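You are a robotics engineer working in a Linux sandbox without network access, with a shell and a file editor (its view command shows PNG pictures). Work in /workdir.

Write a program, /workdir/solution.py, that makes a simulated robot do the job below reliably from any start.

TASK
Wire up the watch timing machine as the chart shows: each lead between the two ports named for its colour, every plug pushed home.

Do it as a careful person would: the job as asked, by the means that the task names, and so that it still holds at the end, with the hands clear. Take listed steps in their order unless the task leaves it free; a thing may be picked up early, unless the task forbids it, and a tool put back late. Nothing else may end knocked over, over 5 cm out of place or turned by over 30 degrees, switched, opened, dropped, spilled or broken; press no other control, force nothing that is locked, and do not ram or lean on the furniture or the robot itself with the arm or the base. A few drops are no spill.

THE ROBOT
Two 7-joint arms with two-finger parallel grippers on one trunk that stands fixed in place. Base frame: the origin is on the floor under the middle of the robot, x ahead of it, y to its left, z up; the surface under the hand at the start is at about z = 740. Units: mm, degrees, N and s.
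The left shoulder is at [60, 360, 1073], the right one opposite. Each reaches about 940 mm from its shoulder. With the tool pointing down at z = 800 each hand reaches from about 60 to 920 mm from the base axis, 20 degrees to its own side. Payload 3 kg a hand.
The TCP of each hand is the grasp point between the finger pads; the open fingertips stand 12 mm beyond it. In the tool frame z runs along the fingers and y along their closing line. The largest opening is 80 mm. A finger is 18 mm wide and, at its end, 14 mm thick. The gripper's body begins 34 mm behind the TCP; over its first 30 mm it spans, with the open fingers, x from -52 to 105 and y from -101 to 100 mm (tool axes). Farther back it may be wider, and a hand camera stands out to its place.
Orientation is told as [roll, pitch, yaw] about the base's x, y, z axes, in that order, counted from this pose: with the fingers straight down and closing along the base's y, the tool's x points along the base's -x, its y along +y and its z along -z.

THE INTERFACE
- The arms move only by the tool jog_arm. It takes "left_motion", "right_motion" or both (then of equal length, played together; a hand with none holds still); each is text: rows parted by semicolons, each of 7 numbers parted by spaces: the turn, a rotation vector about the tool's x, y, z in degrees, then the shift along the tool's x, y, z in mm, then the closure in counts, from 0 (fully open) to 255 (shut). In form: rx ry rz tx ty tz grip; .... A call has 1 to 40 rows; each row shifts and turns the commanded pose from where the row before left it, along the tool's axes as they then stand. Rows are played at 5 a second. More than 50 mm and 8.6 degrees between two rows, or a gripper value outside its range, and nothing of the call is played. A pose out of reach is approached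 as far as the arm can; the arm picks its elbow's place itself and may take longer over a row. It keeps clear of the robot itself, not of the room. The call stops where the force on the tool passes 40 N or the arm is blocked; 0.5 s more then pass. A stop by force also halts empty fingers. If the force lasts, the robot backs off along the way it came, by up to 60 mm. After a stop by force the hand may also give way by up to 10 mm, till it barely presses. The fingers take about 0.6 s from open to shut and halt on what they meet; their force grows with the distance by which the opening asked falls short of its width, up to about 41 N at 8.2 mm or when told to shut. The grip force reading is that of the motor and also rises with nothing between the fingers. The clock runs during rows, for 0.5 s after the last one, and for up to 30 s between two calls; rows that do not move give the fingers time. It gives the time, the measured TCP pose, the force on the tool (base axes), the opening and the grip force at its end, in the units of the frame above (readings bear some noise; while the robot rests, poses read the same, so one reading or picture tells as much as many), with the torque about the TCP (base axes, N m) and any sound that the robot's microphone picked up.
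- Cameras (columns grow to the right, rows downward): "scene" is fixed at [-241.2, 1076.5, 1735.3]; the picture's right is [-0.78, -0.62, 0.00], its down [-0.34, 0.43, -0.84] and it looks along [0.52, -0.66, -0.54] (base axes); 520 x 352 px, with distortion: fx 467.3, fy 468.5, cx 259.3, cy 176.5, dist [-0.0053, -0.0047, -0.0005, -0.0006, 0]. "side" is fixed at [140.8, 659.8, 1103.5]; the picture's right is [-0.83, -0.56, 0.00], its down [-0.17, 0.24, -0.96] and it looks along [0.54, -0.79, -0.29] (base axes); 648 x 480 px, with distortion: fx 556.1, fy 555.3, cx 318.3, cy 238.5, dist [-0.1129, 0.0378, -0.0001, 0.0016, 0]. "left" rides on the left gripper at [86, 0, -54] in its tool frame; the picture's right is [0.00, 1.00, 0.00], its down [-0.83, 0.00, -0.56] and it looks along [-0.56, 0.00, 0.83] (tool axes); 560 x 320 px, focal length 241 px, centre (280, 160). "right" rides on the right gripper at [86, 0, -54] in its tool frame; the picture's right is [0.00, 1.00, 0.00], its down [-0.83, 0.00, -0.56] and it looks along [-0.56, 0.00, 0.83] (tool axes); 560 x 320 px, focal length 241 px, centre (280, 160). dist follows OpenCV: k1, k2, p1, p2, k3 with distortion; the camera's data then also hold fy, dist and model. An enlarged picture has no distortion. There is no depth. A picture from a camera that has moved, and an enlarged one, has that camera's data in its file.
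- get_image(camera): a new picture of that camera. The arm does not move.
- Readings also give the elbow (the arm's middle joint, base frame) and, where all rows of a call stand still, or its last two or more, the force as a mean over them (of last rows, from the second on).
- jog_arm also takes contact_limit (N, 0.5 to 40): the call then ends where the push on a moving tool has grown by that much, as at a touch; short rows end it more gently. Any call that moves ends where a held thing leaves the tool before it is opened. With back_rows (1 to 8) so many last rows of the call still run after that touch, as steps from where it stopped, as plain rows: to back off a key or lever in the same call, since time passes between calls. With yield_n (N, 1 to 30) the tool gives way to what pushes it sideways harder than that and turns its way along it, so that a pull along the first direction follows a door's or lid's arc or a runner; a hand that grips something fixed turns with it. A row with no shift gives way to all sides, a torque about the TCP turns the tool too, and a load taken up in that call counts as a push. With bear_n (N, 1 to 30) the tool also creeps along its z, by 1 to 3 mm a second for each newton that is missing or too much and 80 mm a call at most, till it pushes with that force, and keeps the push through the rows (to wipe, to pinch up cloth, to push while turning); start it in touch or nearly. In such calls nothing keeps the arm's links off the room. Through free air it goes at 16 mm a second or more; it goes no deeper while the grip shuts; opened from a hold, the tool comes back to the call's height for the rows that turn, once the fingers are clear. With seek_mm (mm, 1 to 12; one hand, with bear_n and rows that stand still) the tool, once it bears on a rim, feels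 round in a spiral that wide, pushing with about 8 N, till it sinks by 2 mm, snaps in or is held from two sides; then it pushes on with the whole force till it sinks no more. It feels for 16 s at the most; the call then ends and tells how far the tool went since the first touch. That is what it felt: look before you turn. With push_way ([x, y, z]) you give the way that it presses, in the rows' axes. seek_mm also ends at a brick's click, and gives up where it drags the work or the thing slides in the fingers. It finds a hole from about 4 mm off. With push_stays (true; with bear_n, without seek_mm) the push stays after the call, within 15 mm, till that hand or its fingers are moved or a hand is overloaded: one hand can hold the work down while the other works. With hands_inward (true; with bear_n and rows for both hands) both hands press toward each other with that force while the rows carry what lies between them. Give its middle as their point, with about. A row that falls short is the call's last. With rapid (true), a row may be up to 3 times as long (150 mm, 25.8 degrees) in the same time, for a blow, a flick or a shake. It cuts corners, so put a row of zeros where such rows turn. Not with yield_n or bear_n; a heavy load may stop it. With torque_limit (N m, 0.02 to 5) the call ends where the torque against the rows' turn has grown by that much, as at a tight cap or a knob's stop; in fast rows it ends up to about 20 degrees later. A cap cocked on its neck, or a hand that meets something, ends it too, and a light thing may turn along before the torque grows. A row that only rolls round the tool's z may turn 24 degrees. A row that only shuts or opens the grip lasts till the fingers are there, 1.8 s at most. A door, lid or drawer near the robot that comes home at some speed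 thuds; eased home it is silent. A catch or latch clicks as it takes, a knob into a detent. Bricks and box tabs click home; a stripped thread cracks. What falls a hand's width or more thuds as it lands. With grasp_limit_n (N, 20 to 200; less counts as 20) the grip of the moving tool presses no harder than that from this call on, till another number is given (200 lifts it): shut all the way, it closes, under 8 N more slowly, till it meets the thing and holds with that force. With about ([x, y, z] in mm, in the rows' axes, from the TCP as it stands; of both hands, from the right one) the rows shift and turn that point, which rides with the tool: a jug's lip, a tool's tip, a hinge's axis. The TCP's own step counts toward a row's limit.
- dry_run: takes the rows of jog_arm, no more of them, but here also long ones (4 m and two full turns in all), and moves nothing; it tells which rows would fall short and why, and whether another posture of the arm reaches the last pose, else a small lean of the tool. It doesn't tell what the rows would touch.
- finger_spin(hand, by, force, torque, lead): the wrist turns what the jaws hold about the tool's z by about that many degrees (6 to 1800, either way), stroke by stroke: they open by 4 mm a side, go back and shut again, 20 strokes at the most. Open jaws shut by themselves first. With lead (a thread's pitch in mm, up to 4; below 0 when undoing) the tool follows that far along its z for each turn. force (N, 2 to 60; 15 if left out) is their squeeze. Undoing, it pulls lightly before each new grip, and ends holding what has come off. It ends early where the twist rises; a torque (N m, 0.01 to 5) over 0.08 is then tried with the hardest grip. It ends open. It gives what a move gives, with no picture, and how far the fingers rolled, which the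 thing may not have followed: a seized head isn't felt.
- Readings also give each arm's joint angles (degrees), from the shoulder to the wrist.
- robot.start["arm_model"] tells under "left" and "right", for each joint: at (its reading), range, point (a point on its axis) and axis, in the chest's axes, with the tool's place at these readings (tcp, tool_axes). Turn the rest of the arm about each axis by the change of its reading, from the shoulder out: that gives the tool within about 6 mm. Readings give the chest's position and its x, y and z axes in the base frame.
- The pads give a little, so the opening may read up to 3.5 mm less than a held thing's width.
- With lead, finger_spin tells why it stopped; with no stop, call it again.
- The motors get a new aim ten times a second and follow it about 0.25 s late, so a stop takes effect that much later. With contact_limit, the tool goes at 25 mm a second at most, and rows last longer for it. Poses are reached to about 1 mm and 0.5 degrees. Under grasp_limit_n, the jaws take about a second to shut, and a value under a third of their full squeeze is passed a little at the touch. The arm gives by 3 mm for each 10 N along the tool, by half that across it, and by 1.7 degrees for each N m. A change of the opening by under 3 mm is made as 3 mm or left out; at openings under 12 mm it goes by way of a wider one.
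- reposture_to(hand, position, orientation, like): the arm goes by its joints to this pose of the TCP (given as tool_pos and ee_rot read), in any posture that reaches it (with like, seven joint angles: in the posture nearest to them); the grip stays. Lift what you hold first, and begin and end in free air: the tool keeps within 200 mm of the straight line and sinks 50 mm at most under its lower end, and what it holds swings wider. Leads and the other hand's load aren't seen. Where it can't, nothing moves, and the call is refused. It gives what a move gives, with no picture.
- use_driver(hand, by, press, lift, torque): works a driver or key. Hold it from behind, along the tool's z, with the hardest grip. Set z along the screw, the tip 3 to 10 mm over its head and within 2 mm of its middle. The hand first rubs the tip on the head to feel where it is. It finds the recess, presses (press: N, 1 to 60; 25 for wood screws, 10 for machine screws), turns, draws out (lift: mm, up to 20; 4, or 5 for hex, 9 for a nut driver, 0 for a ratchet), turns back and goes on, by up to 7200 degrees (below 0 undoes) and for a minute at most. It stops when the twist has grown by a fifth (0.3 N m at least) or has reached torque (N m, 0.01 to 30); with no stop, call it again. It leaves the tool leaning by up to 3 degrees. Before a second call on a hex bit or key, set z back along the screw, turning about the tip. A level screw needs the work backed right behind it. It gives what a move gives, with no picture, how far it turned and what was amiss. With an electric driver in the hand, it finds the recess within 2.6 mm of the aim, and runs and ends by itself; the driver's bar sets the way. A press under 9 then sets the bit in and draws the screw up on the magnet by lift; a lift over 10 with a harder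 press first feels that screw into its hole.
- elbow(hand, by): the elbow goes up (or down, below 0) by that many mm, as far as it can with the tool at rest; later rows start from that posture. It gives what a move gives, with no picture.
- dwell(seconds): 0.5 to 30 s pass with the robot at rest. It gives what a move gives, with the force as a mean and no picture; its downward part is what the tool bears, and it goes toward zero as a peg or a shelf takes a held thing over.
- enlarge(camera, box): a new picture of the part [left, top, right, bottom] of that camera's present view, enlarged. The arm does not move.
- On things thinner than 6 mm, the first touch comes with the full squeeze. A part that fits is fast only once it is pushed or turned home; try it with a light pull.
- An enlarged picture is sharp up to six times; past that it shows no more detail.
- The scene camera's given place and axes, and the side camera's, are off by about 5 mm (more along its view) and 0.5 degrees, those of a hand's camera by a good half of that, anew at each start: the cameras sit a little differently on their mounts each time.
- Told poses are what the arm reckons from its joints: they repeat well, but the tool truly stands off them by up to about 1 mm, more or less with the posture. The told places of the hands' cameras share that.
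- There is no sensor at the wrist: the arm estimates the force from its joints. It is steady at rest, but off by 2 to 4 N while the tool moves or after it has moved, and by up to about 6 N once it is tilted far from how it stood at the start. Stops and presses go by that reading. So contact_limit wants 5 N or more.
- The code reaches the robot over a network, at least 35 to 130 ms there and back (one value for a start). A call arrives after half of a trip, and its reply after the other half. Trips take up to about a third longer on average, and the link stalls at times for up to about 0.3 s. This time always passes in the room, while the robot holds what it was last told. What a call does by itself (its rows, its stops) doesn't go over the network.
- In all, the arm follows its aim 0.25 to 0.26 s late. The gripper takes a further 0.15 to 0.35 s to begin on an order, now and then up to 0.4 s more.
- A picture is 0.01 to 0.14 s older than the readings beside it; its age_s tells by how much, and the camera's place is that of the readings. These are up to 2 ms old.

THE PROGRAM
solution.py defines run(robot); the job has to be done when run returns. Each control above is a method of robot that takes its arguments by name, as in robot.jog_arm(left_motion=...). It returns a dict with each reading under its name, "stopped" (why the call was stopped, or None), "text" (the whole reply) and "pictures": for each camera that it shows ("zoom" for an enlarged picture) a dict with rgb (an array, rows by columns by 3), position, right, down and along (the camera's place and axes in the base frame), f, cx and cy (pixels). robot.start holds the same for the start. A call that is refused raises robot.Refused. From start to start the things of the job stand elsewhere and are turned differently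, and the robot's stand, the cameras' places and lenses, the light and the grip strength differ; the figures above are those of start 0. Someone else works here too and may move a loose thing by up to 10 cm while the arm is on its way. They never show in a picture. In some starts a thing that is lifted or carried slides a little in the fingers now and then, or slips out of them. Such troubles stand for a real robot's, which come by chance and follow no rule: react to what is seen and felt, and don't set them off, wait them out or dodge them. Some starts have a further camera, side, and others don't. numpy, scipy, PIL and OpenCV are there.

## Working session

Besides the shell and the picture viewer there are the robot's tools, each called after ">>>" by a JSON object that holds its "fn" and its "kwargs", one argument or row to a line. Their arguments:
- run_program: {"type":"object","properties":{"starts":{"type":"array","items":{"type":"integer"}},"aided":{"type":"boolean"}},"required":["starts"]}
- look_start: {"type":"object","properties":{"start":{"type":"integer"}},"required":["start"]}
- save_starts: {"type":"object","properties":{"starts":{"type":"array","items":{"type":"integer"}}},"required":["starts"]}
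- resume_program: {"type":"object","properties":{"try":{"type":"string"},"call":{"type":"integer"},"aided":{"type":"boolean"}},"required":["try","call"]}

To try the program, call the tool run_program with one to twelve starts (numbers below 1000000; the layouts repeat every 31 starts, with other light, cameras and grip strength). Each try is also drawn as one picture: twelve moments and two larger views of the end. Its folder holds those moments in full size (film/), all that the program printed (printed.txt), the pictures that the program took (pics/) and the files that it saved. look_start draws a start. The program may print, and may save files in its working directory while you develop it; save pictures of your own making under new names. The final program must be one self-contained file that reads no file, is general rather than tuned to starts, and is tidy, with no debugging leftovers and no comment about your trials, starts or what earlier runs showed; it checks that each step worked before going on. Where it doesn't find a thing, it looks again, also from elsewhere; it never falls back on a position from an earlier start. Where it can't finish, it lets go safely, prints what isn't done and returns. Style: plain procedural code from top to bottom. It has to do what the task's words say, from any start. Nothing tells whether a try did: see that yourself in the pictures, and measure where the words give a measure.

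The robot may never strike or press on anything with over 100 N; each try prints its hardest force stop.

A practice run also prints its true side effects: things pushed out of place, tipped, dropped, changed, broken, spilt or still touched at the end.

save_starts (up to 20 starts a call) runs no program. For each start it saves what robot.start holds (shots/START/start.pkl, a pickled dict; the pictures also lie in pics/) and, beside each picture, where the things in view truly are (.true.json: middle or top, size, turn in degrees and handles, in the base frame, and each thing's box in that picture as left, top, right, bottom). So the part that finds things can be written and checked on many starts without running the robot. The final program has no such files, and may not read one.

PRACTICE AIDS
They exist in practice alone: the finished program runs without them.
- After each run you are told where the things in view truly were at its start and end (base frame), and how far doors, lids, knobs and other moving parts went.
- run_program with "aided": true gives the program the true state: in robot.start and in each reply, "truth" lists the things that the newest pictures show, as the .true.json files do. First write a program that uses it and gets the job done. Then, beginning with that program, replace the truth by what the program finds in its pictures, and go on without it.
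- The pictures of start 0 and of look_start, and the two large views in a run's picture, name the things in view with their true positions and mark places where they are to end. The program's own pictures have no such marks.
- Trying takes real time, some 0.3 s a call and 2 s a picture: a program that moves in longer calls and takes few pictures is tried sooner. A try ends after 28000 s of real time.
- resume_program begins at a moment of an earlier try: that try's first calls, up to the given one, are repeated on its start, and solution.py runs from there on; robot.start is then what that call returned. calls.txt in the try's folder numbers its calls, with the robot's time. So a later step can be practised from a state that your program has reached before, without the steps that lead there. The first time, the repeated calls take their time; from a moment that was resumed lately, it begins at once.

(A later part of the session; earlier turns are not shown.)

```bash
cd /workdir && wc -l core.py wrap.py && sed -n 1,420p core.py
```

```text
  877 core.py
   89 wrap.py
  966 total
"""Wire up the watch timing machine: every lead between its two ports, every plug pushed home."""
import cv2
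import numpy as np
from scipy.spatial.transform import Rotation

# The chart, in the order of work: the kind of plug on each lead and the two ports that it joins.
CHART = {
    'yellow': ('jack', ('MIC 2', 'CH 2')),
    'red': ('jack', ('MIC 1', 'CH 1')),
    'grey': ('flat', ('PRINTER', 'PRINT')),
    'blue': ('jack', ('CH 4', 'MIC 4')),
    'green': ('jack', ('CH 3', 'MIC 3')),
    'black': ('barrel', ('12 V', 'POWER UNIT')),
}
# How far each port lies to the left of the machine's middle, along the row of boxes (mm).
PORT_OFFSET = {'PRINTER': 360, 'MIC 1': 268, 'MIC 2': 190, 'PRINT': 115, 'CH 1': 69, 'CH 2': 23,
               'CH 3': -23, 'CH 4': -69, '12 V': -115, 'MIC 3': -190, 'MIC 4': -268, 'POWER UNIT': -354}
STAND_COLOUR = {'MIC 1': 'red', 'MIC 2': 'yellow', 'MIC 3': 'green', 'MIC 4': 'blue'}
PORT_HEIGHT = 34.0
BOX_HEIGHT = 80.0
# Half width and half height of a plug's body, the length of its pin, and the half sizes of its hole.
PLUG = {
    'jack': {'wide': 7.0, 'high': 7.0, 'pin': 30.0, 'hole': (3.6, 3.6)},
    'flat': {'wide': 8.5, 'high': 5.0, 'pin': 9.0, 'hole': (6.5, 2.8)},
    'barrel': {'wide': 5.5, 'high': 5.5, 'pin': 9.5, 'hole': (3.15, 3.15)},
}
BODY = 14.0  # half the length of a plug's body
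GRIP_AT = -3.5  # the usual hold, counted forward from the body's middle
SIDE = {'left': 1, 'right': -1}
LEAN = 12.0  # the fingers lean forward by this much, which keeps the hand above the boxes
TIP_HEIGHT = 13.8  # the tool point's height over the bench when the leaning fingertips touch it
UP = np.array([0.0, 0.0, 1.0])

state = {}


# ---------------------------------------------------------------- geometry

def orient(lean=0.0, yaw=0.0):
    """Tool axes for fingers that lean forward by `lean` and face along `yaw`."""
    return axes_of([0.0, -lean, yaw])


def axes_of(rpy):
    return Rotation.from_euler('xyz', rpy, degrees=True).as_matrix() @ np.diag([-1.0, 1.0, -1.0])


def ahead(yaw):
    a = np.radians(yaw)
    return np.stack([np.cos(a), np.sin(a), 0 * a], -1)


def wrap(angle):
    return (angle + 180.0) % 360.0 - 180.0


def grid(*axes):
    return np.stack(np.meshgrid(*axes, indexing='ij'), -1)


def pairs(*axes):
    return grid(*axes).reshape(-1, len(axes)).astype(float)


def best_fit(score, guess, span, first=7, levels=5):
    """Coarse to fine search for the parameters, within guess +- span, that score highest."""
    best, span = np.array(guess, float), np.array(span, float)
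    counts = np.broadcast_to(first, best.shape)
    for _ in range(levels):
        trials = best + pairs(*[np.linspace(-s, s, n) for s, n in zip(span, counts)])
        scores = score(trials)
        best = trials[scores.argmax()]
        span, counts = span * 2.0 / (counts - 1), np.full(best.shape, 5)
    return best, float(scores.max())


# ---------------------------------------------------------------- motion

def pose(hand):
    reply = state['reply']
    return np.array(reply[hand + '_tool_pos']), axes_of(reply[hand + '_ee_rot'])


def force(hand):
    return np.array(state['reply'][hand + '_contact_force'])


def gap(hand):
    return state['reply'][hand + '_finger_gap']


def row_text(hand, turn=(0, 0, 0), shift=(0, 0, 0)):
    closure = round(255 * (1 - state['opening'][hand] / 80))
    return ' '.join('%.3f' % v for v in (*turn, *shift)) + ' %d' % closure


def rows_to(hand, place, axes, step):
    here, facing = state['aim'][hand]
    turn = Rotation.from_matrix(facing.T @ axes).as_rotvec(degrees=True)
    count = int(max(1, np.ceil(np.linalg.norm(place - here) / step), np.ceil(np.linalg.norm(turn) / 6)))
    rows = []
    for _ in range(count):
        rows.append(row_text(hand, turn / count, facing.T @ (place - here) / count))
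        facing = facing @ Rotation.from_rotvec(turn / count, degrees=True).as_matrix()
    state['aim'][hand] = (place, axes)
    return rows


def play(hand, rows, **options):
    """Play rows; True if they ran to their end."""
    for first in range(0, len(rows), 40):
        reply = state['robot'].jog_arm(**{hand + '_motion': ';'.join(rows[first:first + 40])}, **options)
        state['reply'] = reply
        state['heard'] += str(reply.get('heard', ''))
        if reply['stopped']:
            state['aim'][hand] = pose(hand)
            return False
    return True


def move(hand, place, axes=None, step=40.0, rest=0, **options):
    """Move straight to a pose; True if nothing stopped the hand."""
    axes = state['aim'][hand][1] if axes is None else axes
    return play(hand, rows_to(hand, np.array(place, float), axes, step) + [row_text(hand)] * rest, **options)


def nudge(hand, by, **options):
    return move(hand, state['aim'][hand][0] + by, **options)


def settle_at(hand, place, axes, **options):
    """Move to a pose in free air and take out what error is left."""
    if not move(hand, place, axes, rest=2, **options):
        return False
    for _ in range(2):
        here, facing = pose(hand)
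        miss = np.linalg.norm(here - place)
        twist = np.degrees(Rotation.from_matrix(facing.T @ axes).magnitude())
        if miss < 0.7 and twist < 0.5 or miss > 15:
            break
        state['aim'][hand] = (here, facing)
        move(hand, place, axes, rest=2)
    return np.linalg.norm(pose(hand)[0] - place) < 3


def set_opening(hand, opening):
    state['opening'][hand] = opening
    play(hand, [row_text(hand)])


def travel(hand, place, axes):
    """Take an empty hand to a pose by way of the free air above the boxes."""
    here = state['aim'][hand][0]
    safe = state['table'] + BOX_HEIGHT + 25
    if here[2] < safe - 1:
        move(hand, [here[0], here[1], safe])
    if place[2] < safe:
        move(hand, [place[0], place[1], safe], axes)
    return settle_at(hand, np.array(place, float), axes)


def park(hand):
    place = np.array([520, SIDE[hand] * 400, state['table'] + 220])
    if np.linalg.norm(state['aim'][hand][0] - place) > 1:
        move(hand, place, orient())


def other(hand):
    return 'left' if hand == 'right' else 'right'


def stretch(hand, place):
    return np.hypot(place[0] - 60, place[1] - SIDE[hand] * 360)


def hand_for(*places):
    return min(SIDE, key=lambda hand: max(stretch(hand, place) for place in places))


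# ---------------------------------------------------------------- pictures

def snap(hand, box=None):
    """A picture from a hand's camera, whole or enlarged, with the camera's corrected place."""
    if box is None:
        reply = state['robot'].get_image(camera=hand)
    else:
        reply = state['robot'].enlarge(camera=hand, box=[int(round(v)) for v in box])
    pic = dict(reply['pictures'][hand if box is None else 'zoom'])
    pic['tcp'], pic['tool'] = pose(hand)
    pic['eye'] = np.array(pic['position']) + pic['tool'] @ state['mount'][hand]
    pic['axes'] = np.array([pic['right'], pic['down'], pic['along']]).T
    return pic


def project(pic, points):
    q = (np.asarray(points, float) - pic['eye']) @ pic['axes']
    depth = np.maximum(q[..., 2], 1e-3)
    return pic['cx'] - 0.5 + pic['f'] * q[..., 0] / depth, pic['cy'] - 0.5 + pic['f'] * q[..., 1] / depth


def sample(pic, image, points):
    """The values of an image at the places where points of the room are seen; 0 outside it."""
    u, v = project(pic, points)
    u_rows, v_rows = (np.pad(c.ravel(), (0, -c.size % 1024)).reshape(-1, 1024).astype(np.float32) for c in (u, v))
    values = cv2.remap(image, u_rows, v_rows, cv2.INTER_LINEAR)
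    return values.reshape(-1, *image.shape[2:])[:u.size].reshape(u.shape + image.shape[2:])


def on_level(pic, z):
    """For each pixel, the point at height z that it looks at."""
    v, u = np.indices(pic['rgb'].shape[:2]) + 0.5
    rays = np.stack([(u - pic['cx']) / pic['f'], (v - pic['cy']) / pic['f'], np.ones(u.shape)], -1) @ pic['axes'].T
    return pic['eye'] + rays * ((z - pic['eye'][2]) / np.minimum(rays[..., 2], -1e-3))[..., None]


def blur(image, sigma):
    return cv2.GaussianBlur(np.asarray(image, np.float32), (0, 0), sigma)


def brightness(pic, sigma):
    return blur(np.log(pic['rgb'].mean(2) + 12.0), sigma)


def ramp(value, low, high):
    return np.clip((value - low) / (high - low), 0, 1).astype(np.float32)


def add_colours(pic):
    """Rate each pixel for each lead's colour, judged against the wood of the bench."""
    rgb = blur(pic['rgb'], 0.8) + 4
    ground = on_level(pic, state['table'])
    bench = (ground[..., 0] < state['row'][0] - 10) & (np.abs(ground[..., 1]) < 560)
    if bench.mean() < 0.1:
        bench[:] = True
    a, b = np.log(rgb[..., 0] / rgb[..., 1]), np.log(rgb[..., 2] / rgb[..., 1])
    a, b = a - np.median(a[bench]), b - np.median(b[bench])
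    light = np.log(rgb.mean(2))
    wood = (np.hypot(a, b) < 0.12) & bench
    reach = 10 * pic['f'] / (pic['eye'][2] - state['table'])
    light -= (blur(light * wood, reach) + 0.02 * np.median(light[bench])) / (blur(wood, reach) + 0.02)
    cold = 0.8 * b - 0.6 * a
    maps = {'red': ramp(a, 0.2, 0.5) * ramp(b, -0.4, -0.2),
            'yellow': ramp(-b, 0.25, 0.6) * ramp(a, -0.4, -0.25),
            'green': ramp(-a, 0.25, 0.55) * ramp(-b - 0.3 * a, 0.0, 0.2),
            'blue': ramp(cold, 0.5, 0.75) * ramp(b, 0.25, 0.45)}
    plain = 1 - np.max(list(maps.values()), 0)
    maps['grey'] = plain * ramp(cold, 0.12, 0.28) * ramp(light, -0.25, 0.0)
    maps['black'] = plain * ramp(2 * cold - light, 0.5, 0.9) * ramp(-light, 0.15, 0.35)
    v, u = np.indices(light.shape)
    fingers = (v - pic['cy'] > 0.22 * pic['f']) & (np.abs(u - pic['cx']) > 0.3 * pic['f'])
    thinnest = np.ones((1 + 2 * int(reach / 8),) * 2, np.uint8)
    for colour in ('grey', 'black'):
        maps[colour] = cv2.morphologyEx(maps[colour] * ~fingers, cv2.MORPH_OPEN, thinnest)
    pic['colour'] = maps
    return pic


def calibrate(hand):
    """Find how the camera sits on the hand from the edges of the pads on the open fingers."""
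    state['mount'][hand] = np.zeros(3)
    half = gap(hand) / 2
    edge = np.concatenate([np.linspace([9, half + 9.4, -4.5], [9, half + 9.4, 6], 8),
                           np.linspace([7, half + 7.9, -6.1], [-1, half + 7.9, -6.1], 8)])
    pics = {side: snap(hand, [175 + 125 * side, 200, 385 + 125 * side, 320]) for side in (1, -1)}
    lights = {side: brightness(pic, 2) for side, pic in pics.items()}

    def score(mounts):
        contrasts = []
        for side, pic in pics.items():
            points = (edge + [[[0, 0.4, 0]], [[0, -0.4, 0]]]) * [1, side, 1]
            light = sample(pic, lights[side], (points - mounts[:, None, None]) @ pic['tool'].T + pic['tcp'])
            contrasts.append(((light[:, 0] - light[:, 1]) * (light.min(1) > 2.4)).mean(1))
        return (np.mean(contrasts, 0) + np.min(contrasts, 0)) / 2

    mount, contrast = best_fit(score, [0, 0, 0], [13, 13, 13], (39, 39, 39))
    state['contrast'] = contrast
    if contrast > 0.2:
        state['mount'][hand] = mount
    return contrast > 0.2


# ---------------------------------------------------------------- the row of boxes and its ports

def row_point(row, along, height, before=0.0):
    """A point `along` the row to the left, `height` over the bench and `before` the boxes' fronts."""
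    row = np.asarray(row, float)
    return (row * [1, 1, 0] + ahead(row[..., 2] + 90) * np.asarray(along)[..., None]
            - ahead(row[..., 2]) * np.asarray(before)[..., None] + UP * (state['table'] + np.asarray(height))[..., None])


def port_place(port):
    return row_point(state['row'], PORT_OFFSET[port], PORT_HEIGHT)


def before_boxes(points):
    return (row_point(state['row'], 0, 0) - points) @ ahead(state['row'][2])


def find_row(pics):
    """Place the row roughly by the coloured fronts of the microphone stands."""
    front = pairs(np.linspace(-25, 25, 5), [4, 14, 24])
    foot = pairs(np.linspace(-25, 25, 5), [4, 10])
    flank = pairs([-38, 38], [4, 10, 16])

    def score(rows):
        rows, total = rows[:, None], 0
        for port, colour in STAND_COLOUR.items():
            at, seen = PORT_OFFSET[port], 0
            for pic in pics:
                own = pic['colour'][colour]
                seen = np.maximum(seen, sample(pic, own, row_point(rows, at + front[:, 0], front[:, 1])).mean(1)
                                  - sample(pic, own, row_point(rows, at + foot[:, 0], 0, foot[:, 1])).mean(1)
                                  - sample(pic, own, row_point(rows, at + flank[:, 0], flank[:, 1])).mean(1) / 2)
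            total = total + seen / 4
        return total

    return best_fit(score, [760, -40, 0], [96, 260, 9], (25, 53, 7), 4)


def find_hole(pic, kind, guess, span):
    """The middle of a port's hole, on the boxes' front plane near `guess`, and its contrast."""
    turn = np.radians(np.arange(24) * 15 - 37.5)
    out = np.stack([np.cos(turn), np.sin(turn)], 1)
    if kind == 'flat':
        rim = out / np.abs(out).max(1, keepdims=True) * PLUG[kind]['hole']
        out = np.sign(out) * (np.abs(out) > 0.707)
    else:
        rim = out * PLUG[kind]['hole']
    face = np.array([ahead(state['row'][2] + 90), UP])
    light = brightness(pic, max(0.7, 0.2 * pic['f'] / np.linalg.norm(guess - pic['eye'])))

    def score(shifts):
        outer, inner = (sample(pic, light, guess + (shifts[:, None] + rim + out * by) @ face) for by in (0.4, -0.5))
        quarters = np.where(outer * inner > 0, outer - inner, 0).reshape(len(shifts), 4, 6).mean(2)
        return (quarters.mean(1) + quarters.min(1)) / 2

    shift, contrast = best_fit(score, [0, 0], span, [int(4 * s) + 1 for s in span])
    return guess + shift @ face, contrast


def measure_row():
    """Find the row, then fix it and the bench's height from ports seen from above and from ahead."""
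    pics = look_over(600)
    row, quality = find_row(pics)
    if quality < 0.45:
        row, quality = find_row(look_over(500) + look_over(660))
    if quality < 0.45:
        return False
    state['row'] = row
    seen = []
    for port in ('MIC 1', 'MIC 2', 'MIC 3', 'MIC 4'):
        guess = port_place(port)
        hand = hand_for(guess)
        park(other(hand))
        lines, sums = np.zeros((3, 3)), np.zeros(3)
        for back, rise, lean in ((30, 85, 5), (85, 50, 25)):
            travel(hand, guess - back * ahead(row[2]) + rise * UP, orient(lean, row[2]))
            pic = zoom_on(hand, guess, 3)
            hole, contrast = find_hole(pic, 'jack', guess, (10, 8))
            if contrast > 0.15:
                ray = (hole - pic['eye']) / np.linalg.norm(hole - pic['eye'])
                across = np.eye(3) - np.outer(ray, ray)
                lines, sums = lines + across, sums + across @ pic['eye']
        if np.linalg.eigvalsh(lines)[0] > 0.02:
            seen.append([PORT_OFFSET[port], *np.linalg.solve(lines, sums)])
    seen = np.array(seen)
    if len(seen) < 3:
        return False
    slope, middle = np.polyfit(seen[:, 0], seen[:, 1:3], 1)
    state['row'] = np.array([*middle, np.degrees(np.arctan2(-slope[0], slope[1]))])
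    state['table'] = np.median(seen[:, 3]) - PORT_HEIGHT
    return True


def zoom_on(hand, point, times):
    """An enlarged picture round a point of the room."""
    tcp, tool = pose(hand)
    q = tool.T @ (point - tcp) - [86, 0, -54] - state['mount'][hand]
    depth = q @ [-0.56, 0, 0.83]
    half = np.array([280, 160]) / times
    middle = np.array([280, 160]) + 241 * np.array([q[1], q @ [-0.83, 0, -0.56]]) / depth
    middle = np.clip(middle, half, np.array([560, 320]) - half)
    return snap(hand, [*(middle - half), *(middle + half)])


def look_over(x, y=190):
    """A picture of the bench from each hand, with its camera over x."""
    for hand in sorted(SIDE, key=lambda h: SIDE[h] * pose(h)[0][1]):
        travel(hand, [x + 75, SIDE[hand] * y, state['table'] + 175], orient(-8))
    return [add_colours(snap(hand)) for hand in SIDE]


# ---------------------------------------------------------------- loose plugs

def size_of(colour):
    return PLUG[CHART[colour][0]]


def open_ports(colour):
    return [port for port in CHART[colour][1] if port not in state['done']]


def plug_score(pic, colour, poses, z):
    """How well plugs at poses (x, y, yaw), with their axes at height z, match the picture."""
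    kind = CHART[colour][0]
    size = PLUG[kind]
    middle = np.column_stack([poses[:, :2], np.full(len(poses), z)])
    along, across = ahead(poses[:, 2]), ahead(poses[:, 2] + 90)
    slant = (middle - pic['eye']) / (pic['eye'][2] - z)
    long = BODY + 0.7 * size['high'] * np.abs((slant * along).sum(1))
    sideways = np.abs((slant * across).sum(1))
    wide = size['wide'] + size['high'] * sideways if kind == 'flat' else size['wide'] * np.hypot(1, sideways)

    def mean(shade, lengths, widths, beyond=0.0, beside=0.0):
        s, w = pairs(lengths, widths).T
        s, w = s * long[:, None] + np.sign(s) * beyond, w * wide[:, None] + np.sign(w) * beside
        points = middle[:, None] + s[..., None] * along[:, None] + w[..., None] * across[:, None]
        return sample(pic, pic['colour'][shade], points).mean(1)

    length, ends = np.linspace(-0.8, 0.8, 7), [-1] if kind == 'flat' else [-1, 1]
```

```bash
cd /workdir && sed -n 420,877p core.py
```

```text
    length, ends = np.linspace(-0.8, 0.8, 7), [-1] if kind == 'flat' else [-1, 1]
    fill = mean(colour, length, [-0.5, 0, 0.5]) - mean(colour, length, [-1, 1], beside=3)
    sides = mean(colour, length, [-1, 1], beside=-1) - mean(colour, length, [-1, 1], beside=1)
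    caps = mean(colour, ends, [-0.75, 0.75], beyond=-1.5) - mean(colour, ends, [-0.75, 0.75], beyond=1.5)
    tail = np.minimum(mean('black', [-1.3, -1.45, -1.6], [0]) - mean('black', [1.9, 2.0, 2.1], [0]) / 2,
                      mean(colour, [-1.9, -2.0, -2.1], [0]) + 0.4)
    return 0.35 * fill + 0.2 * sides + 0.2 * caps + 0.25 * tail


def find_plugs(pic, colour):
    """The plugs of one colour that lie on the bench in a picture."""
    size = size_of(colour)
    z = state['table'] + size['high']
    xs = np.arange(pic['eye'][0] - 150, state['row'][0] + 30)
    ys = np.arange(pic['eye'][1] - 320, pic['eye'][1] + 320)
    points = grid(xs, ys, [z])[:, :, 0]
    thick = blur(sample(pic, pic['colour'][colour], points) * (before_boxes(points) > 3), 0.6 * size['wide'])
    plugs = []
    for _ in range(8):
        peak = points.reshape(-1, 3)[thick.argmax()]
        if thick.max() < 0.45:
            break
        thick[np.linalg.norm(points - peak, axis=2) < 13] = 0
        fit, quality = best_fit(lambda poses: plug_score(pic, colour, poses, z),
                                [peak[0], peak[1], 0], [9, 9, 180], (10, 10, 37))
        place = np.array([fit[0], fit[1], z])
        if quality > 0.42 and before_boxes(place) > 4 and not shows_seated(pic, colour, place):
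            plugs.append({'colour': colour, 'place': place, 'yaw': wrap(fit[2]), 'quality': quality})
    return [add_cord(plug, pic) for plug in distinct(plugs, 'quality')]


def add_cord(plug, pic):
    """Follow a plug's cord back through a picture: a point (x, y, z, yaw, how well it shows) for each 6 mm."""
    point, yaw = plug['place'] - (BODY + 8) * ahead(plug['yaw']), plug['yaw']
    turns, cord = np.arange(-20.0, 21.0, 2.0), []
    shade = blur(pic['colour'][plug['colour']], 1)
    for _ in range(17):
        point[2] = max(point[2] - 1, state['table'] + 2)
        rays = point - ahead(yaw + turns)[:, None] * np.arange(3, 16)[:, None]
        shows = sample(pic, shade, rays).mean(1)
        best = (shows - np.abs(turns) / 200).argmax()
        yaw += turns[best]
        point = point - 6 * ahead(yaw)
        cord.append([*point, yaw, shows[best]])
    plug.update(pic=pic, cord=np.array(cord))
    return plug


def on_plug(plug, points):
    """Points as distances along a plug from its body's middle, and off its axis."""
    offsets = points - plug['place']
    return offsets @ ahead(plug['yaw']), np.abs(offsets @ ahead(plug['yaw'] + 90))


def overlap(plug, rival):
    along, off = on_plug(plug, rival['place'])
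    return plug['colour'] == rival['colour'] and abs(along) < 30 and off < 10


def distinct(plugs, key):
    kept = []
    for plug in sorted(plugs, key=lambda p: -p[key]):
        if not any(overlap(k, plug) for k in kept):
            kept.append(plug)
    return kept


def shows_seated(pic, colour, place):
    """Whether what seems to lie at `place` is a plug that sits in its port."""
    for port in state['done']:
        if colour == 'black' or port in CHART[colour][1]:
            rays = port_place(port) - np.outer([5, 14, 23, 32], ahead(state['row'][2])) - pic['eye']
            seen = pic['eye'] + rays * (place[2] - pic['eye'][2]) / rays[:, 2:]
            if np.linalg.norm(seen - place, axis=1).min() < 11:
                return True
    return False


def setbacks(plug):
    """The holds by which work on this plug has come to nothing where it lies now."""
    return [along for colour, place, along in state['setbacks']
            if colour == plug['colour'] and np.linalg.norm(place - plug['place']) < 20]


def survey():
    """The loose plugs in sight, looking from more places while some are missing."""
    found, plugs = [], []
    for count, (x, y) in enumerate(((600, 190), (600, 400), (660, 130), (470, 190), (470, 400), (340, 250))):
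        for pic in look_over(x, y):
            for colour in filter(open_ports, CHART):
                for plug in find_plugs(pic, colour):
                    distance = np.linalg.norm(plug['place'] - pic['eye'])
                    plug['trust'] = plug['quality'] - distance / 1000 - len(setbacks(plug)) / 20
                    found.append(plug)
        plugs = [plug for colour in CHART for plug in
                 distinct([p for p in found if p['colour'] == colour], 'trust')[:len(open_ports(colour))]]
        sure = sum(plug['quality'] > 0.6 and len(setbacks(plug)) < 3 for plug in plugs)
        if sure == len(PORT_OFFSET) - len(state['done']) or sure and count:
            break
    return plugs


def obstacles(plug, points, colours=CHART):
    """What else lies at points of the bench: 0 for nothing, 1 for a cord, 3 for another loose plug."""
    size = size_of(plug['colour'])
    along, off = on_plug(plug, points)
    around = (along > -BODY - 14) & (along < BODY + size['pin'] + 5) & (off < size['wide'] + 4.5)
    body = (np.abs(along) < BODY - 3) & (off < size['wide'] - 1.5)
    cord = np.linalg.norm(points[..., None, :2] - plug['cord'][:, :2], axis=-1).min(-1) < 6.5
    own = {'grey': around & (along > BODY - 3), 'black': around & ~body, plug['colour']: around | cord}
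    taken = np.zeros(around.shape, np.float32)
    for colour in colours:
        taken[(sample(plug['pic'], plug['pic']['colour'][colour], points) > 0.5) & ~own.get(colour, np.False_)] = 1
    for rival in state['loose']:
        if not overlap(plug, rival):
            size = size_of(rival['colour'])
            along, off = on_plug(rival, points)
            half = np.where(np.abs(along) < BODY, size['wide'], 4)
            taken[(along > -BODY - 10) & (along < BODY + size['pin']) & (off < half)] = 3
    return taken


def clutter(plug, spot, yaw, long, wide, colours=CHART):
    """The area (mm2) of obstacles in a rectangle round `spot` with these half sizes."""
    offsets = grid(np.arange(-long, long + 0.5), np.arange(-wide, wide + 0.5))
    return obstacles(plug, spot + offsets @ [ahead(yaw), ahead(yaw + 90)], colours).sum()


def crowding(plug, spot, yaw, opening, colours=CHART):
    """The clutter under the fingers, and, counting threefold, between them."""
    return (clutter(plug, spot, yaw, 10, opening / 2 + 15, colours)
            + 2 * clutter(plug, spot, yaw, 10, opening / 2 + 1, colours))


def port_for(plug):
    """The left plug of a lead goes to the left one of its ports."""
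    ports = sorted(open_ports(plug['colour']), key=PORT_OFFSET.get)
    mates = [p['place'][1] for p in state['loose'] if p['colour'] == plug['colour'] and p is not plug]
    divide = np.mean(mates or [port_place(port)[1] for port in ports])
    return ports[-1] if plug['place'][1] > divide else ports[0]


def drawbacks(plug):
    """What speaks against taking this plug now: it is hemmed in, or its cord would cover or entangle others."""
    colour, goal = plug['colour'], port_place(port_for(plug))
    inward = ahead(state['row'][2])
    first = np.linspace(goal - 30 * inward, goal - 95 * inward, 12)
    cord = np.concatenate([first, np.linspace(first[-1], plug['cord'][-1, :3], 20)])
    crowded = crowding(plug, plug['place'] + GRIP_AT * ahead(plug['yaw']), plug['yaw'],
                       2 * size_of(colour)['wide'] + 8, list(filter(open_ports, CHART)))
    cost = 1.5 * ramp(crowded, 10, 60) + 5 * ramp(crowded, 120, 300) + 1.5 * len(setbacks(plug))
    cost += 4 * (1 - plug['quality']) + 2 * (sum(p['colour'] == colour for p in state['loose']) < len(open_ports(colour)))
    for rival in state['loose']:
        if rival is not plug:
            apart = np.linalg.norm((cord - rival['place'])[:, :2], axis=1)
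            cost += 1.5 * ramp(-apart.min(), -42, -20) + 4 * ramp(-apart[:len(first)].min(), -30, -16)
            side = np.sign(rival['place'][1] - plug['place'][1])
            if side * (port_place(port_for(rival))[1] - goal[1]) > 0:
                cost += 3 * ramp(side * (goal[1] - rival['place'][1]), -25, 10)
    return cost


def look_closely(hand, plug):
    """The same plug as seen from close by, or None."""
    place = plug['place']
    travel(hand, [place[0] + 35, place[1], state['table'] + 115], orient())
    near = find_plugs(add_colours(zoom_on(hand, place, 2)), plug['colour'])
    near = [p for p in near if np.linalg.norm(p['place'] - place) < 25]
    return add_cord(max(near, key=lambda p: p['quality']), add_colours(snap(hand))) if near else None


def clear_spot(plug, near):
    """A free place on the bench, not far from `near`, to lay a plug on."""
    points = grid(np.arange(near[0] - 150, state['row'][0] - 30, 2), np.arange(-150, 150, 2) + near[1], [near[2]])[:, :, 0]
    unseen = sample(plug['pic'], np.ones(plug['pic']['rgb'].shape[:2], np.float32), points) < 0.5
    area = 4 * cv2.boxFilter(obstacles(plug, points) + unseen, -1, (31, 35), normalize=False)
    distance = np.linalg.norm(points - near, axis=2)
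    cost = area + distance + 1e4 * ((before_boxes(points) < 75) | (distance > 110) | (points[..., 0] < 480))
    return points.reshape(-1, 3)[cost.argmin()]


# ---------------------------------------------------------------- taking a plug

def clears_boxes(place, axes):
    corners = np.array([[x, y, -34] for x in (-31, 31) for y in (-102, 102)]
                       + [[108, y, -34] for y in (-20, 20)] + [[x, y, 12] for x in (-9, 9) for y in (-32, 32)])
    return before_boxes(place + corners @ axes.T).min() > 4


def choose_hold(plug):
    """The best way to take a plug: by its body if that lies free, or else by its pin or its cord."""
    size = size_of(plug['colour'])
    parts = [(GRIP_AT, size['wide'], 0), (-9, size['wide'], 25), (1, size['wide'], 25), (10, size['wide'], 150)]
    if size['pin'] > 20:
        parts += [(27, 3.2, 130), (37, 3.2, 150)]
    parts = [(along, plug['place'] + along * ahead(plug['yaw']), plug['yaw'], half, cost) for along, half, cost in parts]
    for count, (*spot, yaw, shows) in enumerate(plug['cord'][1:-2:2]):
        parts.append((-34 - 12 * count, np.array(spot), yaw, 2.0, 140 + 10 * count + 300 * ramp(-shows, -0.6, -0.2)))
    holds = []
    for along, spot, heading, half, cost in parts:
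        for yaw in np.linspace(np.clip(heading, -100, 100), state['row'][2], 40):
            axes = orient(LEAN, yaw)
            place = spot - axes[:, 2] * (state['table'] + TIP_HEIGHT - spot[2]) / -axes[2, 2]
            askew = abs(yaw - heading)
            if askew < 50 and clears_boxes(place, axes):
                opening = 2 * half / np.cos(np.radians(askew)) + 18 * np.tan(np.radians(askew)) + 8
                cost += crowding(plug, spot, yaw, opening) * (1 if half > 3 else 4) + 8 * max(0, askew - 20)
                cost += sum(200 if tried == along else 60 for tried in setbacks(plug) if tried and abs(tried - along) < 14)
                holds.append({'cost': cost, 'along': along, 'half': half, 'place': place, 'yaw': yaw, 'opening': opening})
                break
    return min(holds, key=lambda hold: hold['cost'], default=None)


def grip(hand, hold):
    """Lower the fingers round a part of a lead and shut them; True if they hold just that part."""
    axes, place = orient(LEAN, hold['yaw']), hold['place']
    state['opening'][hand] = hold['opening']
    move(hand, place - 55 * axes[:, 2], axes)
    settle_at(hand, place - 22 * axes[:, 2], axes)
    if move(hand, place - 6 * axes[:, 2], step=4, contact_limit=6):
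        move(hand, place - 3.5 * UP, step=2, contact_limit=5)
    touch = max(0.0, pose(hand)[0][2] - place[2])
    state['touch'] = touch
    if touch > (4.5 if hold['half'] > 3 else 1.5):
        return False
    for rise in (max(0.9, touch + 0.4), 4.2):
        if gap(hand) < hold['opening'] - 3:
            set_opening(hand, hold['opening'])
        move(hand, place + rise * UP, rest=1)
        set_opening(hand, 0)
        excess = gap(hand) - (2 * hold['half'] - 1.3)
        if excess < 1.5 or rise > 3 or hold['half'] < 3:
            break
    return abs(excess) < 1.8


def lift(hand, plug, hold):
    """Raise a gripped plug, first drawing it out from under a cord that lies across it; False if it is caught."""
    size = size_of(plug['colour'])
    front = min(70, BODY + size['pin'] + 5 - hold['along'])
    spot = plug['place'] + (BODY + size['pin'] + 8 - front / 2) * ahead(plug['yaw'])
    crossed = clutter(plug, spot, plug['yaw'], front / 2, size['wide'] + 6) > 20
    state['crossed'] = crossed
    if crossed or hold['half'] < 3:
        nudge(hand, 4 * UP)
        if not nudge(hand, -front * ahead(hold['yaw']), step=5, contact_limit=10):
            return False
    here = state['aim'][hand][0]
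    return move(hand, [here[0], here[1], state['table'] + TIP_HEIGHT + 48], step=5, contact_limit=10)


def let_go(hand):
    set_opening(hand, min(80, gap(hand) + 9))
    nudge(hand, 60 * UP, step=20)
    state['opening'][hand] = 80


def put_down(hand):
    here = state['aim'][hand][0]
    move(hand, [here[0], here[1], state['table'] + TIP_HEIGHT], step=4, contact_limit=6)


def lay_aside(hand, plug, hold):
    """Lay the held plug on a free place of the bench, near where it lay, pointing at the boxes."""
    inward = ahead(state['row'][2])
    spot = clear_spot(plug, plug['place'] - (40 if hold['half'] < 3 else 0) * inward) + hold['along'] * inward
    state['spot'] = spot
    for place in (state['aim'][hand][0], spot):
        move(hand, [place[0], place[1], state['table'] + TIP_HEIGHT + 48], orient(LEAN, state['row'][2]),
             step=5, contact_limit=10)


# ---------------------------------------------------------------- plugging in

def pose_for(colour, held, tip):
    """The tool's pose that puts the held plug's tip at `tip`, square to the boxes' fronts."""
    along, rise = held
    spot = tip - (BODY + size_of(colour)['pin'] - along) * ahead(state['row'][2])
    axes = orient(LEAN, state['row'][2])
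    return spot - axes[:, 2] * rise / -axes[2, 2], axes


def feed(hand, home, most):
    """Push the plug on in short steps, giving way to side loads; returns how far short of `home` it ends."""
    inward = ahead(state['row'][2])
    unloaded = force(hand)
    state.setdefault('push', []).append([])
    for _ in range(40):
        short = (home - pose(hand)[0]) @ inward
        load = force(hand) - unloaded
        push = -load @ inward
        state['push'][-1].append((short, push, load[1], load[2]))
        if 'snap' in state['heard']:
            nudge(hand, np.clip((34 - push) / 3, 0, 3.5) * inward, step=1.5, rest=1)
        if 'snap' in state['heard'] or short < -5 or push > most(short):
            break
        step = min(3.0, max(1.2, (most(short) - push) / 6))
        if not nudge(hand, step * inward + np.clip((load + push * inward) / 8, -0.9, 0.9), step=1.5):
            break
    here = pose(hand)[0]
    move(hand, here, rest=1)
    return (home - here) @ inward


def press_home(hand, colour, hole, short):
    """Take a new hold on a plug that stands part way in its port, and push it until it snaps in."""
    size, inward = size_of(colour), ahead(state['row'][2])
    held = (GRIP_AT, 8.0)
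    for _ in range(3):
        set_opening(hand, 2 * size['wide'] + 8)
        settle_at(hand, *pose_for(colour, held, hole + (size['pin'] - max(short, 8)) * inward))
        set_opening(hand, 0)
        if gap(hand) < 2 * size['wide'] - 3:
            return
        short = feed(hand, pose_for(colour, held, hole + size['pin'] * inward)[0], lambda _: 32)
        if 'snap' in state['heard']:
            return


def plug_in(hand, colour, port, held):
    """Carry the held plug to its port and push it in; False if it did not enter."""
    size, inward = size_of(colour), ahead(state['row'][2])
    place, axes = pose_for(colour, held, port_place(port) - 28 * inward)
    if not move(hand, [place[0], place[1], state['aim'][hand][0][2]], axes, step=5, contact_limit=10):
        return False
    if not settle_at(hand, place, axes) or gap(hand) < 2 * size['wide'] - 3:
        return False
    hole, contrast = find_hole(snap(hand, [210, 230, 350, 320]), CHART[colour][0], port_place(port), (5, 4))
    state['hole'] = hole - port_place(port), contrast
    if contrast < 0.3:
        hole = port_place(port)
    state['heard'] = ''
    for sideways, upward in ((0, 0), (0, 2.5), (0, -2.5), (2.5, 0), (-2.5, 0)):
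        aim = hole + sideways * ahead(state['row'][2] + 90) + upward * UP
        settle_at(hand, *pose_for(colour, held, aim - 3 * inward))
        short = feed(hand, pose_for(colour, held, aim + size['pin'] * inward)[0],
                     lambda left: 13 if left > 0.8 * size['pin'] else 30)
        if 'snap' in state['heard']:
            return True
        if short < 0.65 * size['pin'] - 1.5:
            press_home(hand, colour, hole, short)
            return True
        nudge(hand, -(size['pin'] - short + 5) * inward, step=3)
    nudge(hand, -25 * inward)
    return False


def rear_edge(pic, colour, port):
    """How far the rear edge of the plug in a port stands out from its seat, and how clearly it shows."""
    size = size_of(colour)
    frame = np.array([-ahead(state['row'][2]), ahead(state['row'][2] + 90)])
    half = size['wide'] - 0.9
    below = size['high'] if CHART[colour][0] == 'flat' else np.sqrt(size['wide'] ** 2 - half ** 2)
    rear = port_place(port) + 2 * BODY * frame[0] - below * UP

    def score(shifts):
        def sides(lengths, width):
            points = rear + (shifts[:, None, None] + grid(lengths, [-width, width]).swapaxes(0, 1)) @ frame
            return sample(pic, pic['colour'][colour], points).mean(2)
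        inside = np.arange(-5, 0, 0.5)
        return (sides(inside, half) - (sides(-inside, half) + sides(inside, half + 2.5)) / 2).mean(1)

    (out, _), quality = best_fit(score, [11, 0], [16, 3], (33, 13))
    return out, quality


def stands_out(hand, colour, port):
    """How far the plug in a port stands out from its seat, as seen from above; None if the port is empty."""
    inward = ahead(state['row'][2])
    travel(hand, port_place(port) + 6 * inward + 85 * UP, orient(0, state['row'][2]))
    pic = add_colours(zoom_on(hand, port_place(port) - 30 * inward, 2))
    out, quality = rear_edge(pic, colour, port)
    hole = find_hole(pic, CHART[colour][0], port_place(port), (3, 3))[1]
    state['seat'] = out, quality, hole
    if hole > 0.35:
        return None
    return out if quality > 0.62 else 0.0


# ---------------------------------------------------------------- the job

def connect(hand, seen, port):
    """One go at bringing a loose plug into its port, or else at laying it where it is easier to take."""
    colour = seen['colour']
    plug = look_closely(hand, seen)
    hold = plug and choose_hold(plug)
    if not hold:
        state['setbacks'].append((colour, seen['place'], None))
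        return
    along = hold['along']
    if grip(hand, hold):
        held = (along, pose(hand)[0][2] - plug['place'][2])
        firm = -10 < along < 5 and held[1] < (13 if CHART[colour][0] == 'flat' else 11.2)
        if lift(hand, plug, hold):
            if firm and plug_in(hand, colour, port, held):
                state['done'][port] = 'snap' in state['heard']
                let_go(hand)
                if stands_out(hand, colour, port) is None:
                    del state['done'][port]
                return
            lay_aside(hand, plug, hold)
        put_down(hand)
    let_go(hand)
    state['setbacks'].append((colour, plug['place'], along))


def inspect():
    """Look at every plug that is in a port, and press those again that are not home; True if all were."""
    sound = True
    for port in sorted(state['done'], key=PORT_OFFSET.get):
        colour = next(colour for colour in CHART if port in CHART[colour][1])
        hand = hand_for(port_place(port))
        park(other(hand))
        out = stands_out(hand, colour, port)
        if out is None:
            del state['done'][port]
            sound = False
        elif out > 2.5 or not state['done'][port]:
            state['heard'] = ''
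            state['opening'][hand] = 2 * size_of(colour)['wide'] + 8
            tip = port_place(port) + (size_of(colour)['pin'] - max(out, 8)) * ahead(state['row'][2])
            travel(hand, *pose_for(colour, (GRIP_AT, 8.0), tip + 25 * UP))
            press_home(hand, colour, port_place(port), out)
            let_go(hand)
            state['done'][port] = 'snap' in state['heard'] or out < 1.5
            sound = False
    return sound


def run(robot):
    state.update(robot=robot, reply=robot.start, table=740.0, row=np.array([760.0, 0.0, 0.0]), heard='',
                 opening=dict.fromkeys(SIDE, 80.0), mount=dict.fromkeys(SIDE, np.zeros(3)), done={}, setbacks=[])
    state['aim'] = {hand: pose(hand) for hand in SIDE}
    for hand in SIDE:
        park(hand)
        calibrate(hand)
    if not measure_row():
        print('Not done: the row of boxes was not found.')
        return
    goes = 0
    for _ in range(4):
        while len(state['done']) < len(PORT_OFFSET) and goes < 50:
            goes += 1
            state['loose'] = survey()
            if not state['loose']:
                break
            plug = min(state['loose'], key=drawbacks)
            port = port_for(plug)
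            hand = hand_for(plug['place'], port_place(port))
            park(other(hand))
            connect(hand, plug, port)
        if inspect():
            break
    for hand in SIDE:
        park(hand)
    missing = [port for port in PORT_OFFSET if not state['done'].get(port)]
    if missing:
        print('Not done: no plug is home in', ', '.join(missing))
```

```bash
cd /workdir && cat wrap.py summ.py sh.py edit.py; ls runs | tail -20
```

```text
# ======== development wrapper
import pickle as _pk, time as _tm, traceback as _tb
np.set_printoptions(precision=1,suppress=True,linewidth=170)
_D=[]; _L=open('log.txt','w')
def _log(*a): print('[%d %.0fs]'%(_N[0],state['reply']['t']),*a,file=_L,flush=True)
_N=[0]; _SL=45
def _wrap(name,after):
    f=globals().get(name)
    if f is None: return
    def g(*a,**k):
        r=f(*a,**k); after(r,*a,**k); return r
    globals()[name]=g
def _keep(p,hand,box=None):
    import sys
    q={k:v for k,v in p.items() if k!='rgb'}; q['rgb']=cv2.imencode('.png',p['rgb'])[1]
    fr=sys._getframe(2); names=[]
    while fr and len(names)<4:
        if fr.f_code.co_name not in('g','zoom_on','<listcomp>'): names.append(fr.f_code.co_name)
        fr=fr.f_back
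    q.update(hand=hand,tag=names[0],tags=names,n=_N[0],row=state['row'].copy(),table=state['table'],done=set(state['done']),truth=_T[0],gap=gap(hand),job=dict(_J)); p['id']=len(_D); _D.append(q)
_T=[None]; _J={}
def _truth(colour,near):
    L=[t for t in (_T[0] or []) if t['name']==colour+' plug']
    if not L: return None
    t=min(L,key=lambda t:np.linalg.norm(np.array(t['centre'])-near))
    a=t['yaw']+90; return np.array(t['centre'])-(0 if colour=='grey' else 10)*ahead(a),wrap(a),t['tilt']
def _ch(r,plugs):
    if not r: _log('choose none'); return
    _J.clear(); _J.update(colour=r[0]['colour'],port=r[1],n=_N[0]); _log('=== choose',r[0]['colour'],r[1],r[0]['place'][:2],'%.0f q%.2f'%(r[0]['yaw'],r[0]['quality']),'of',len(plugs),'/',12-len(state['done']),'pic',r[0]['pic']['id'])
def _lc(r,hand,plug):
    if r is None: _log('close: NONE pic',len(_D)-1); return
    t=_truth(r['colour'],r['place']); _log('close',hand[0],r['place'][:2],'%.0f q%.2f'%(r['yaw'],r['quality']),'clut',crowding(r,r['place'],r['yaw'],22),'pic',r['pic']['id'],'err',t and (r['place']-t[0],round(r['yaw']-t[1]),t[2]))
def _pi(r,h,c,p,held):
    P=state.pop('push',[]); txt=[]
    for f in P:
        f=np.array(f); txt.append('(n%d s%.1f max%.0f y%.0f z%.0f)'%(len(f),f[-1,0],f[:,1].max(),f[-1,2],f[-1,3]))
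    ho=state.pop('hole',None); t=None
    st=[q for q in _D if q['tag']=='plug_in' and q['n']>_J.get('n',0)]
    if st and st[-1]['truth']:
        q=st[-1]; L=[t for t in q['truth'] if t['name']==c+' plug']
        if L:
            t=min(L,key=lambda t:np.linalg.norm(np.array(t['centre'])-q['tcp']))
            pl,ax=pose_for(c,held,np.zeros(3)); exp=q['tcp']-pl-(BODY+size_of(c)['pin']-(0 if c=='grey' else 10))*ahead(0.)
            t=(np.array(t['centre'])-exp,t['yaw']+90,t['tilt'])
    _log('plug_in',r,'SNAP' if 'snap' in state['heard'] else 'nosnap','rise %.1f'%held[1],'hole',ho and (ho[0][1:],round(ho[1],2)),*txt,'inhand',t,'gap',gap(h),'pic',len(_D)-1)
_wrap('snap',_keep)
_wrap('calibrate',lambda r,h:_log('mount',h,r,state['mount'][h],round(state['contrast'],2)))
_wrap('find_row',lambda r,p:_log('row0',r))
_wrap('measure_row',lambda r:_log('row',r,state['row'],round(state['table'],1)))
_c0=connect
def connect(hand,seen,port):
    _ch((seen,port),state['loose']); return _c0(hand,seen,port)
_wrap('look_closely',_lc); _wrap('plug_in',_pi)
_wrap('grip',lambda r,h,o:_log('grip',r,'along',o['along'],'cost %.0f yaw %.0f open %.0f touch %.1f'%(o['cost'],o['yaw'],o['opening'],state.pop('touch',-1)),'gap',gap(h)))
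_wrap('lift',lambda r,*a:(state.pop('crossed') or not r) and _log('lift crossed',r))
_wrap('lay_aside',lambda r,h,*a:_log('lay',state.pop('spot')[:2],gap(h)))
_wrap('stands_out',lambda r,h,c,p:_log('seat',p,np.round(state.pop('seat'),2).tolist(),'pic',len(_D)-1))
try: exec(_EXTRA)
except NameError: pass
_run=run
def _who():
    import sys
    fr=sys._getframe(2); n=[]
    while fr and len(n)<3:
        if fr.f_code.co_name not in('g','play','move','nudge','f'): n.append(fr.f_code.co_name+':%d'%fr.f_lineno)
        fr=fr.f_back
    return n
_wrap('press_home',lambda r,h,c,*a:_log('press_home',c,state['heard']))
class _Proxy:
    def __init__(s,r): s._r=r
    def __getattr__(s,k):
        v=getattr(s._r,k)
        if k in('start','Refused'): return v
        def f(**kw):
            r=v(**kw); _N[0]+=1
            if k in('get_image','enlarge'): _T[0]=r.get('truth')
            if r.get('stopped') and ('contact_limit' not in kw or kw['contact_limit']>6 or 'passed' in r['stopped']): _log('STOP',_who()[0],r['stopped'].split(':',1)[-1][:_SL])
            if r.get('heard') and r['heard']!='snap': _log('HEARD',r['heard'])
            return r
        return f
def run(robot):
    t=_tm.time()
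    try: _run(_Proxy(robot))
    except Exception: _log(_tb.format_exc()); raise
    finally:
        _log('END done',len(state['done']),'real %.0f'%(_tm.time()-t))
        _pk.dump(_D,open('data.pkl','wb'))
import sys,re,glob
for d in sorted(glob.glob('runs/%s_start*'%sys.argv[1]),key=lambda d:int(d.split('start')[1])):
    if len(sys.argv)>2 and d.split('start')[1] not in sys.argv[2:]: continue
    L=[re.sub(r' +',' ',l.replace('array','').replace('np.float64','').replace('(([','([').replace('[ ','[').rstrip()) for l in open(d+'/log.txt')]
    B=[[]]
    for l in L:
        if '===' in l: B.append([])
        B[-1].append(l)
    T='\n'.join(L); mx=[int(v) for v in re.findall(r'max(-?\d+)',T)]
    E=[[abs(float(x)) for x in m.split(',')][:2] for m in re.findall(r'err \(\[([^\]]*)\]',T)] or [[0,0]]
    import numpy as np
    print('##',d[5:],'goes',len(B)-1,'maxF',max(mx or [0]),'err',np.median(E,0).round(1),'cal',re.findall(r'mount.*\] ([\d.]+)',T),'regrips',T.count('press_home'),L[-1])
    for l in B[0]:
        if 'False' in l or 'STOP' in l: print('   ',l[:150])
    n=0
    for b in B[1:]:
        t='\n'.join(b)
        ih=re.search(r'inhand \(\[([^\]]*)\]\), ([-\d.]+), (\d+)',t); odd=False
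        if ih:
            v=[float(x) for x in ih.group(1).split(',')]; odd=abs(v[0]+1)>3.5 or abs(v[2])>2.2 or abs(int(ih.group(3))-90)>2 or abs(float(ih.group(2)))>2
        bad=odd or 'True SNAP' not in t or 'STOP' in t or 'HEARD' in t or t.count('(n')>2 or 'Traceback' in t
        o=[]
        for l in b:
            c=re.match(r'\[(\d+)',l); l=re.sub(r'^\[\d+ \d+s\] ','',l)
            s=re.search(r'seat [A-Z0-9 ]+ (\[[^\]]*\])',l)
            if s:
                s=eval(s.group(1))
                if s[0]>1.8 or s[0]<-3.8 or s[1]<.6 or s[2]>.25: o.append(l)
            elif bad and 'END' not in l:
                if '===' in l: l='@'+c.group(1)+re.sub(r'=== choose| of \d+ / \d+|\.\d(?=[ \]])','',l)
                l=re.sub(r'^close (.) \[.*?\]',r'\1',l); l=re.sub(r' err .*','',l); l=re.sub(r'hole \(.*?\), ([\d.]+)\)','',l); l=re.sub(r' y-?\d+ z-?\d+\)',')',l); l=re.sub(r'\(n\d+ ','(',l)
                o.append(l.replace('along ','').replace('plug_in','in').replace('pic ','#'))
        if o:
            n+=1
            if n<=9: print('  ',' | '.join(o)[:330])
    if n>9: print('   ...',n-9,'more')
import sys; from ds import *; from mont import mont
# usage: sh.py cols scale run:ids ...
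ims=[];lab=[]
for a in sys.argv[3:]:
    r,ids=a.split(':'); D=load(r)
    for i in ids.split(','): ims.append(bgr(D[int(i)])); lab.append(r.split('start')[1]+':'+i)
mont(ims,int(sys.argv[1]),'tmp/m.png',float(sys.argv[2]),lab)
class Src:
    def __init__(s,f): s.f=f; s.t=open(f).read()
    def between(s,a,b,new):
        i=s.t.index(a); j=s.t.index(b,i) if b else len(s.t); s.t=s.t[:i]+new+s.t[j:]
    def sub(s,a,b):
        assert s.t.count(a)==1,(s.t.count(a),a); s.t=s.t.replace(a,b)
    def save(s): open(s.f,'w').write(s.t)
008_start3
009_start3
010_start3
011_start3
012_start3
013_start3
014_start3
015_start3
015_start8
016_start1
016_start15
016_start17
016_start5
016_start6
016_start7
017_start1
017_start15
017_start17
017_start6
017_start7
```

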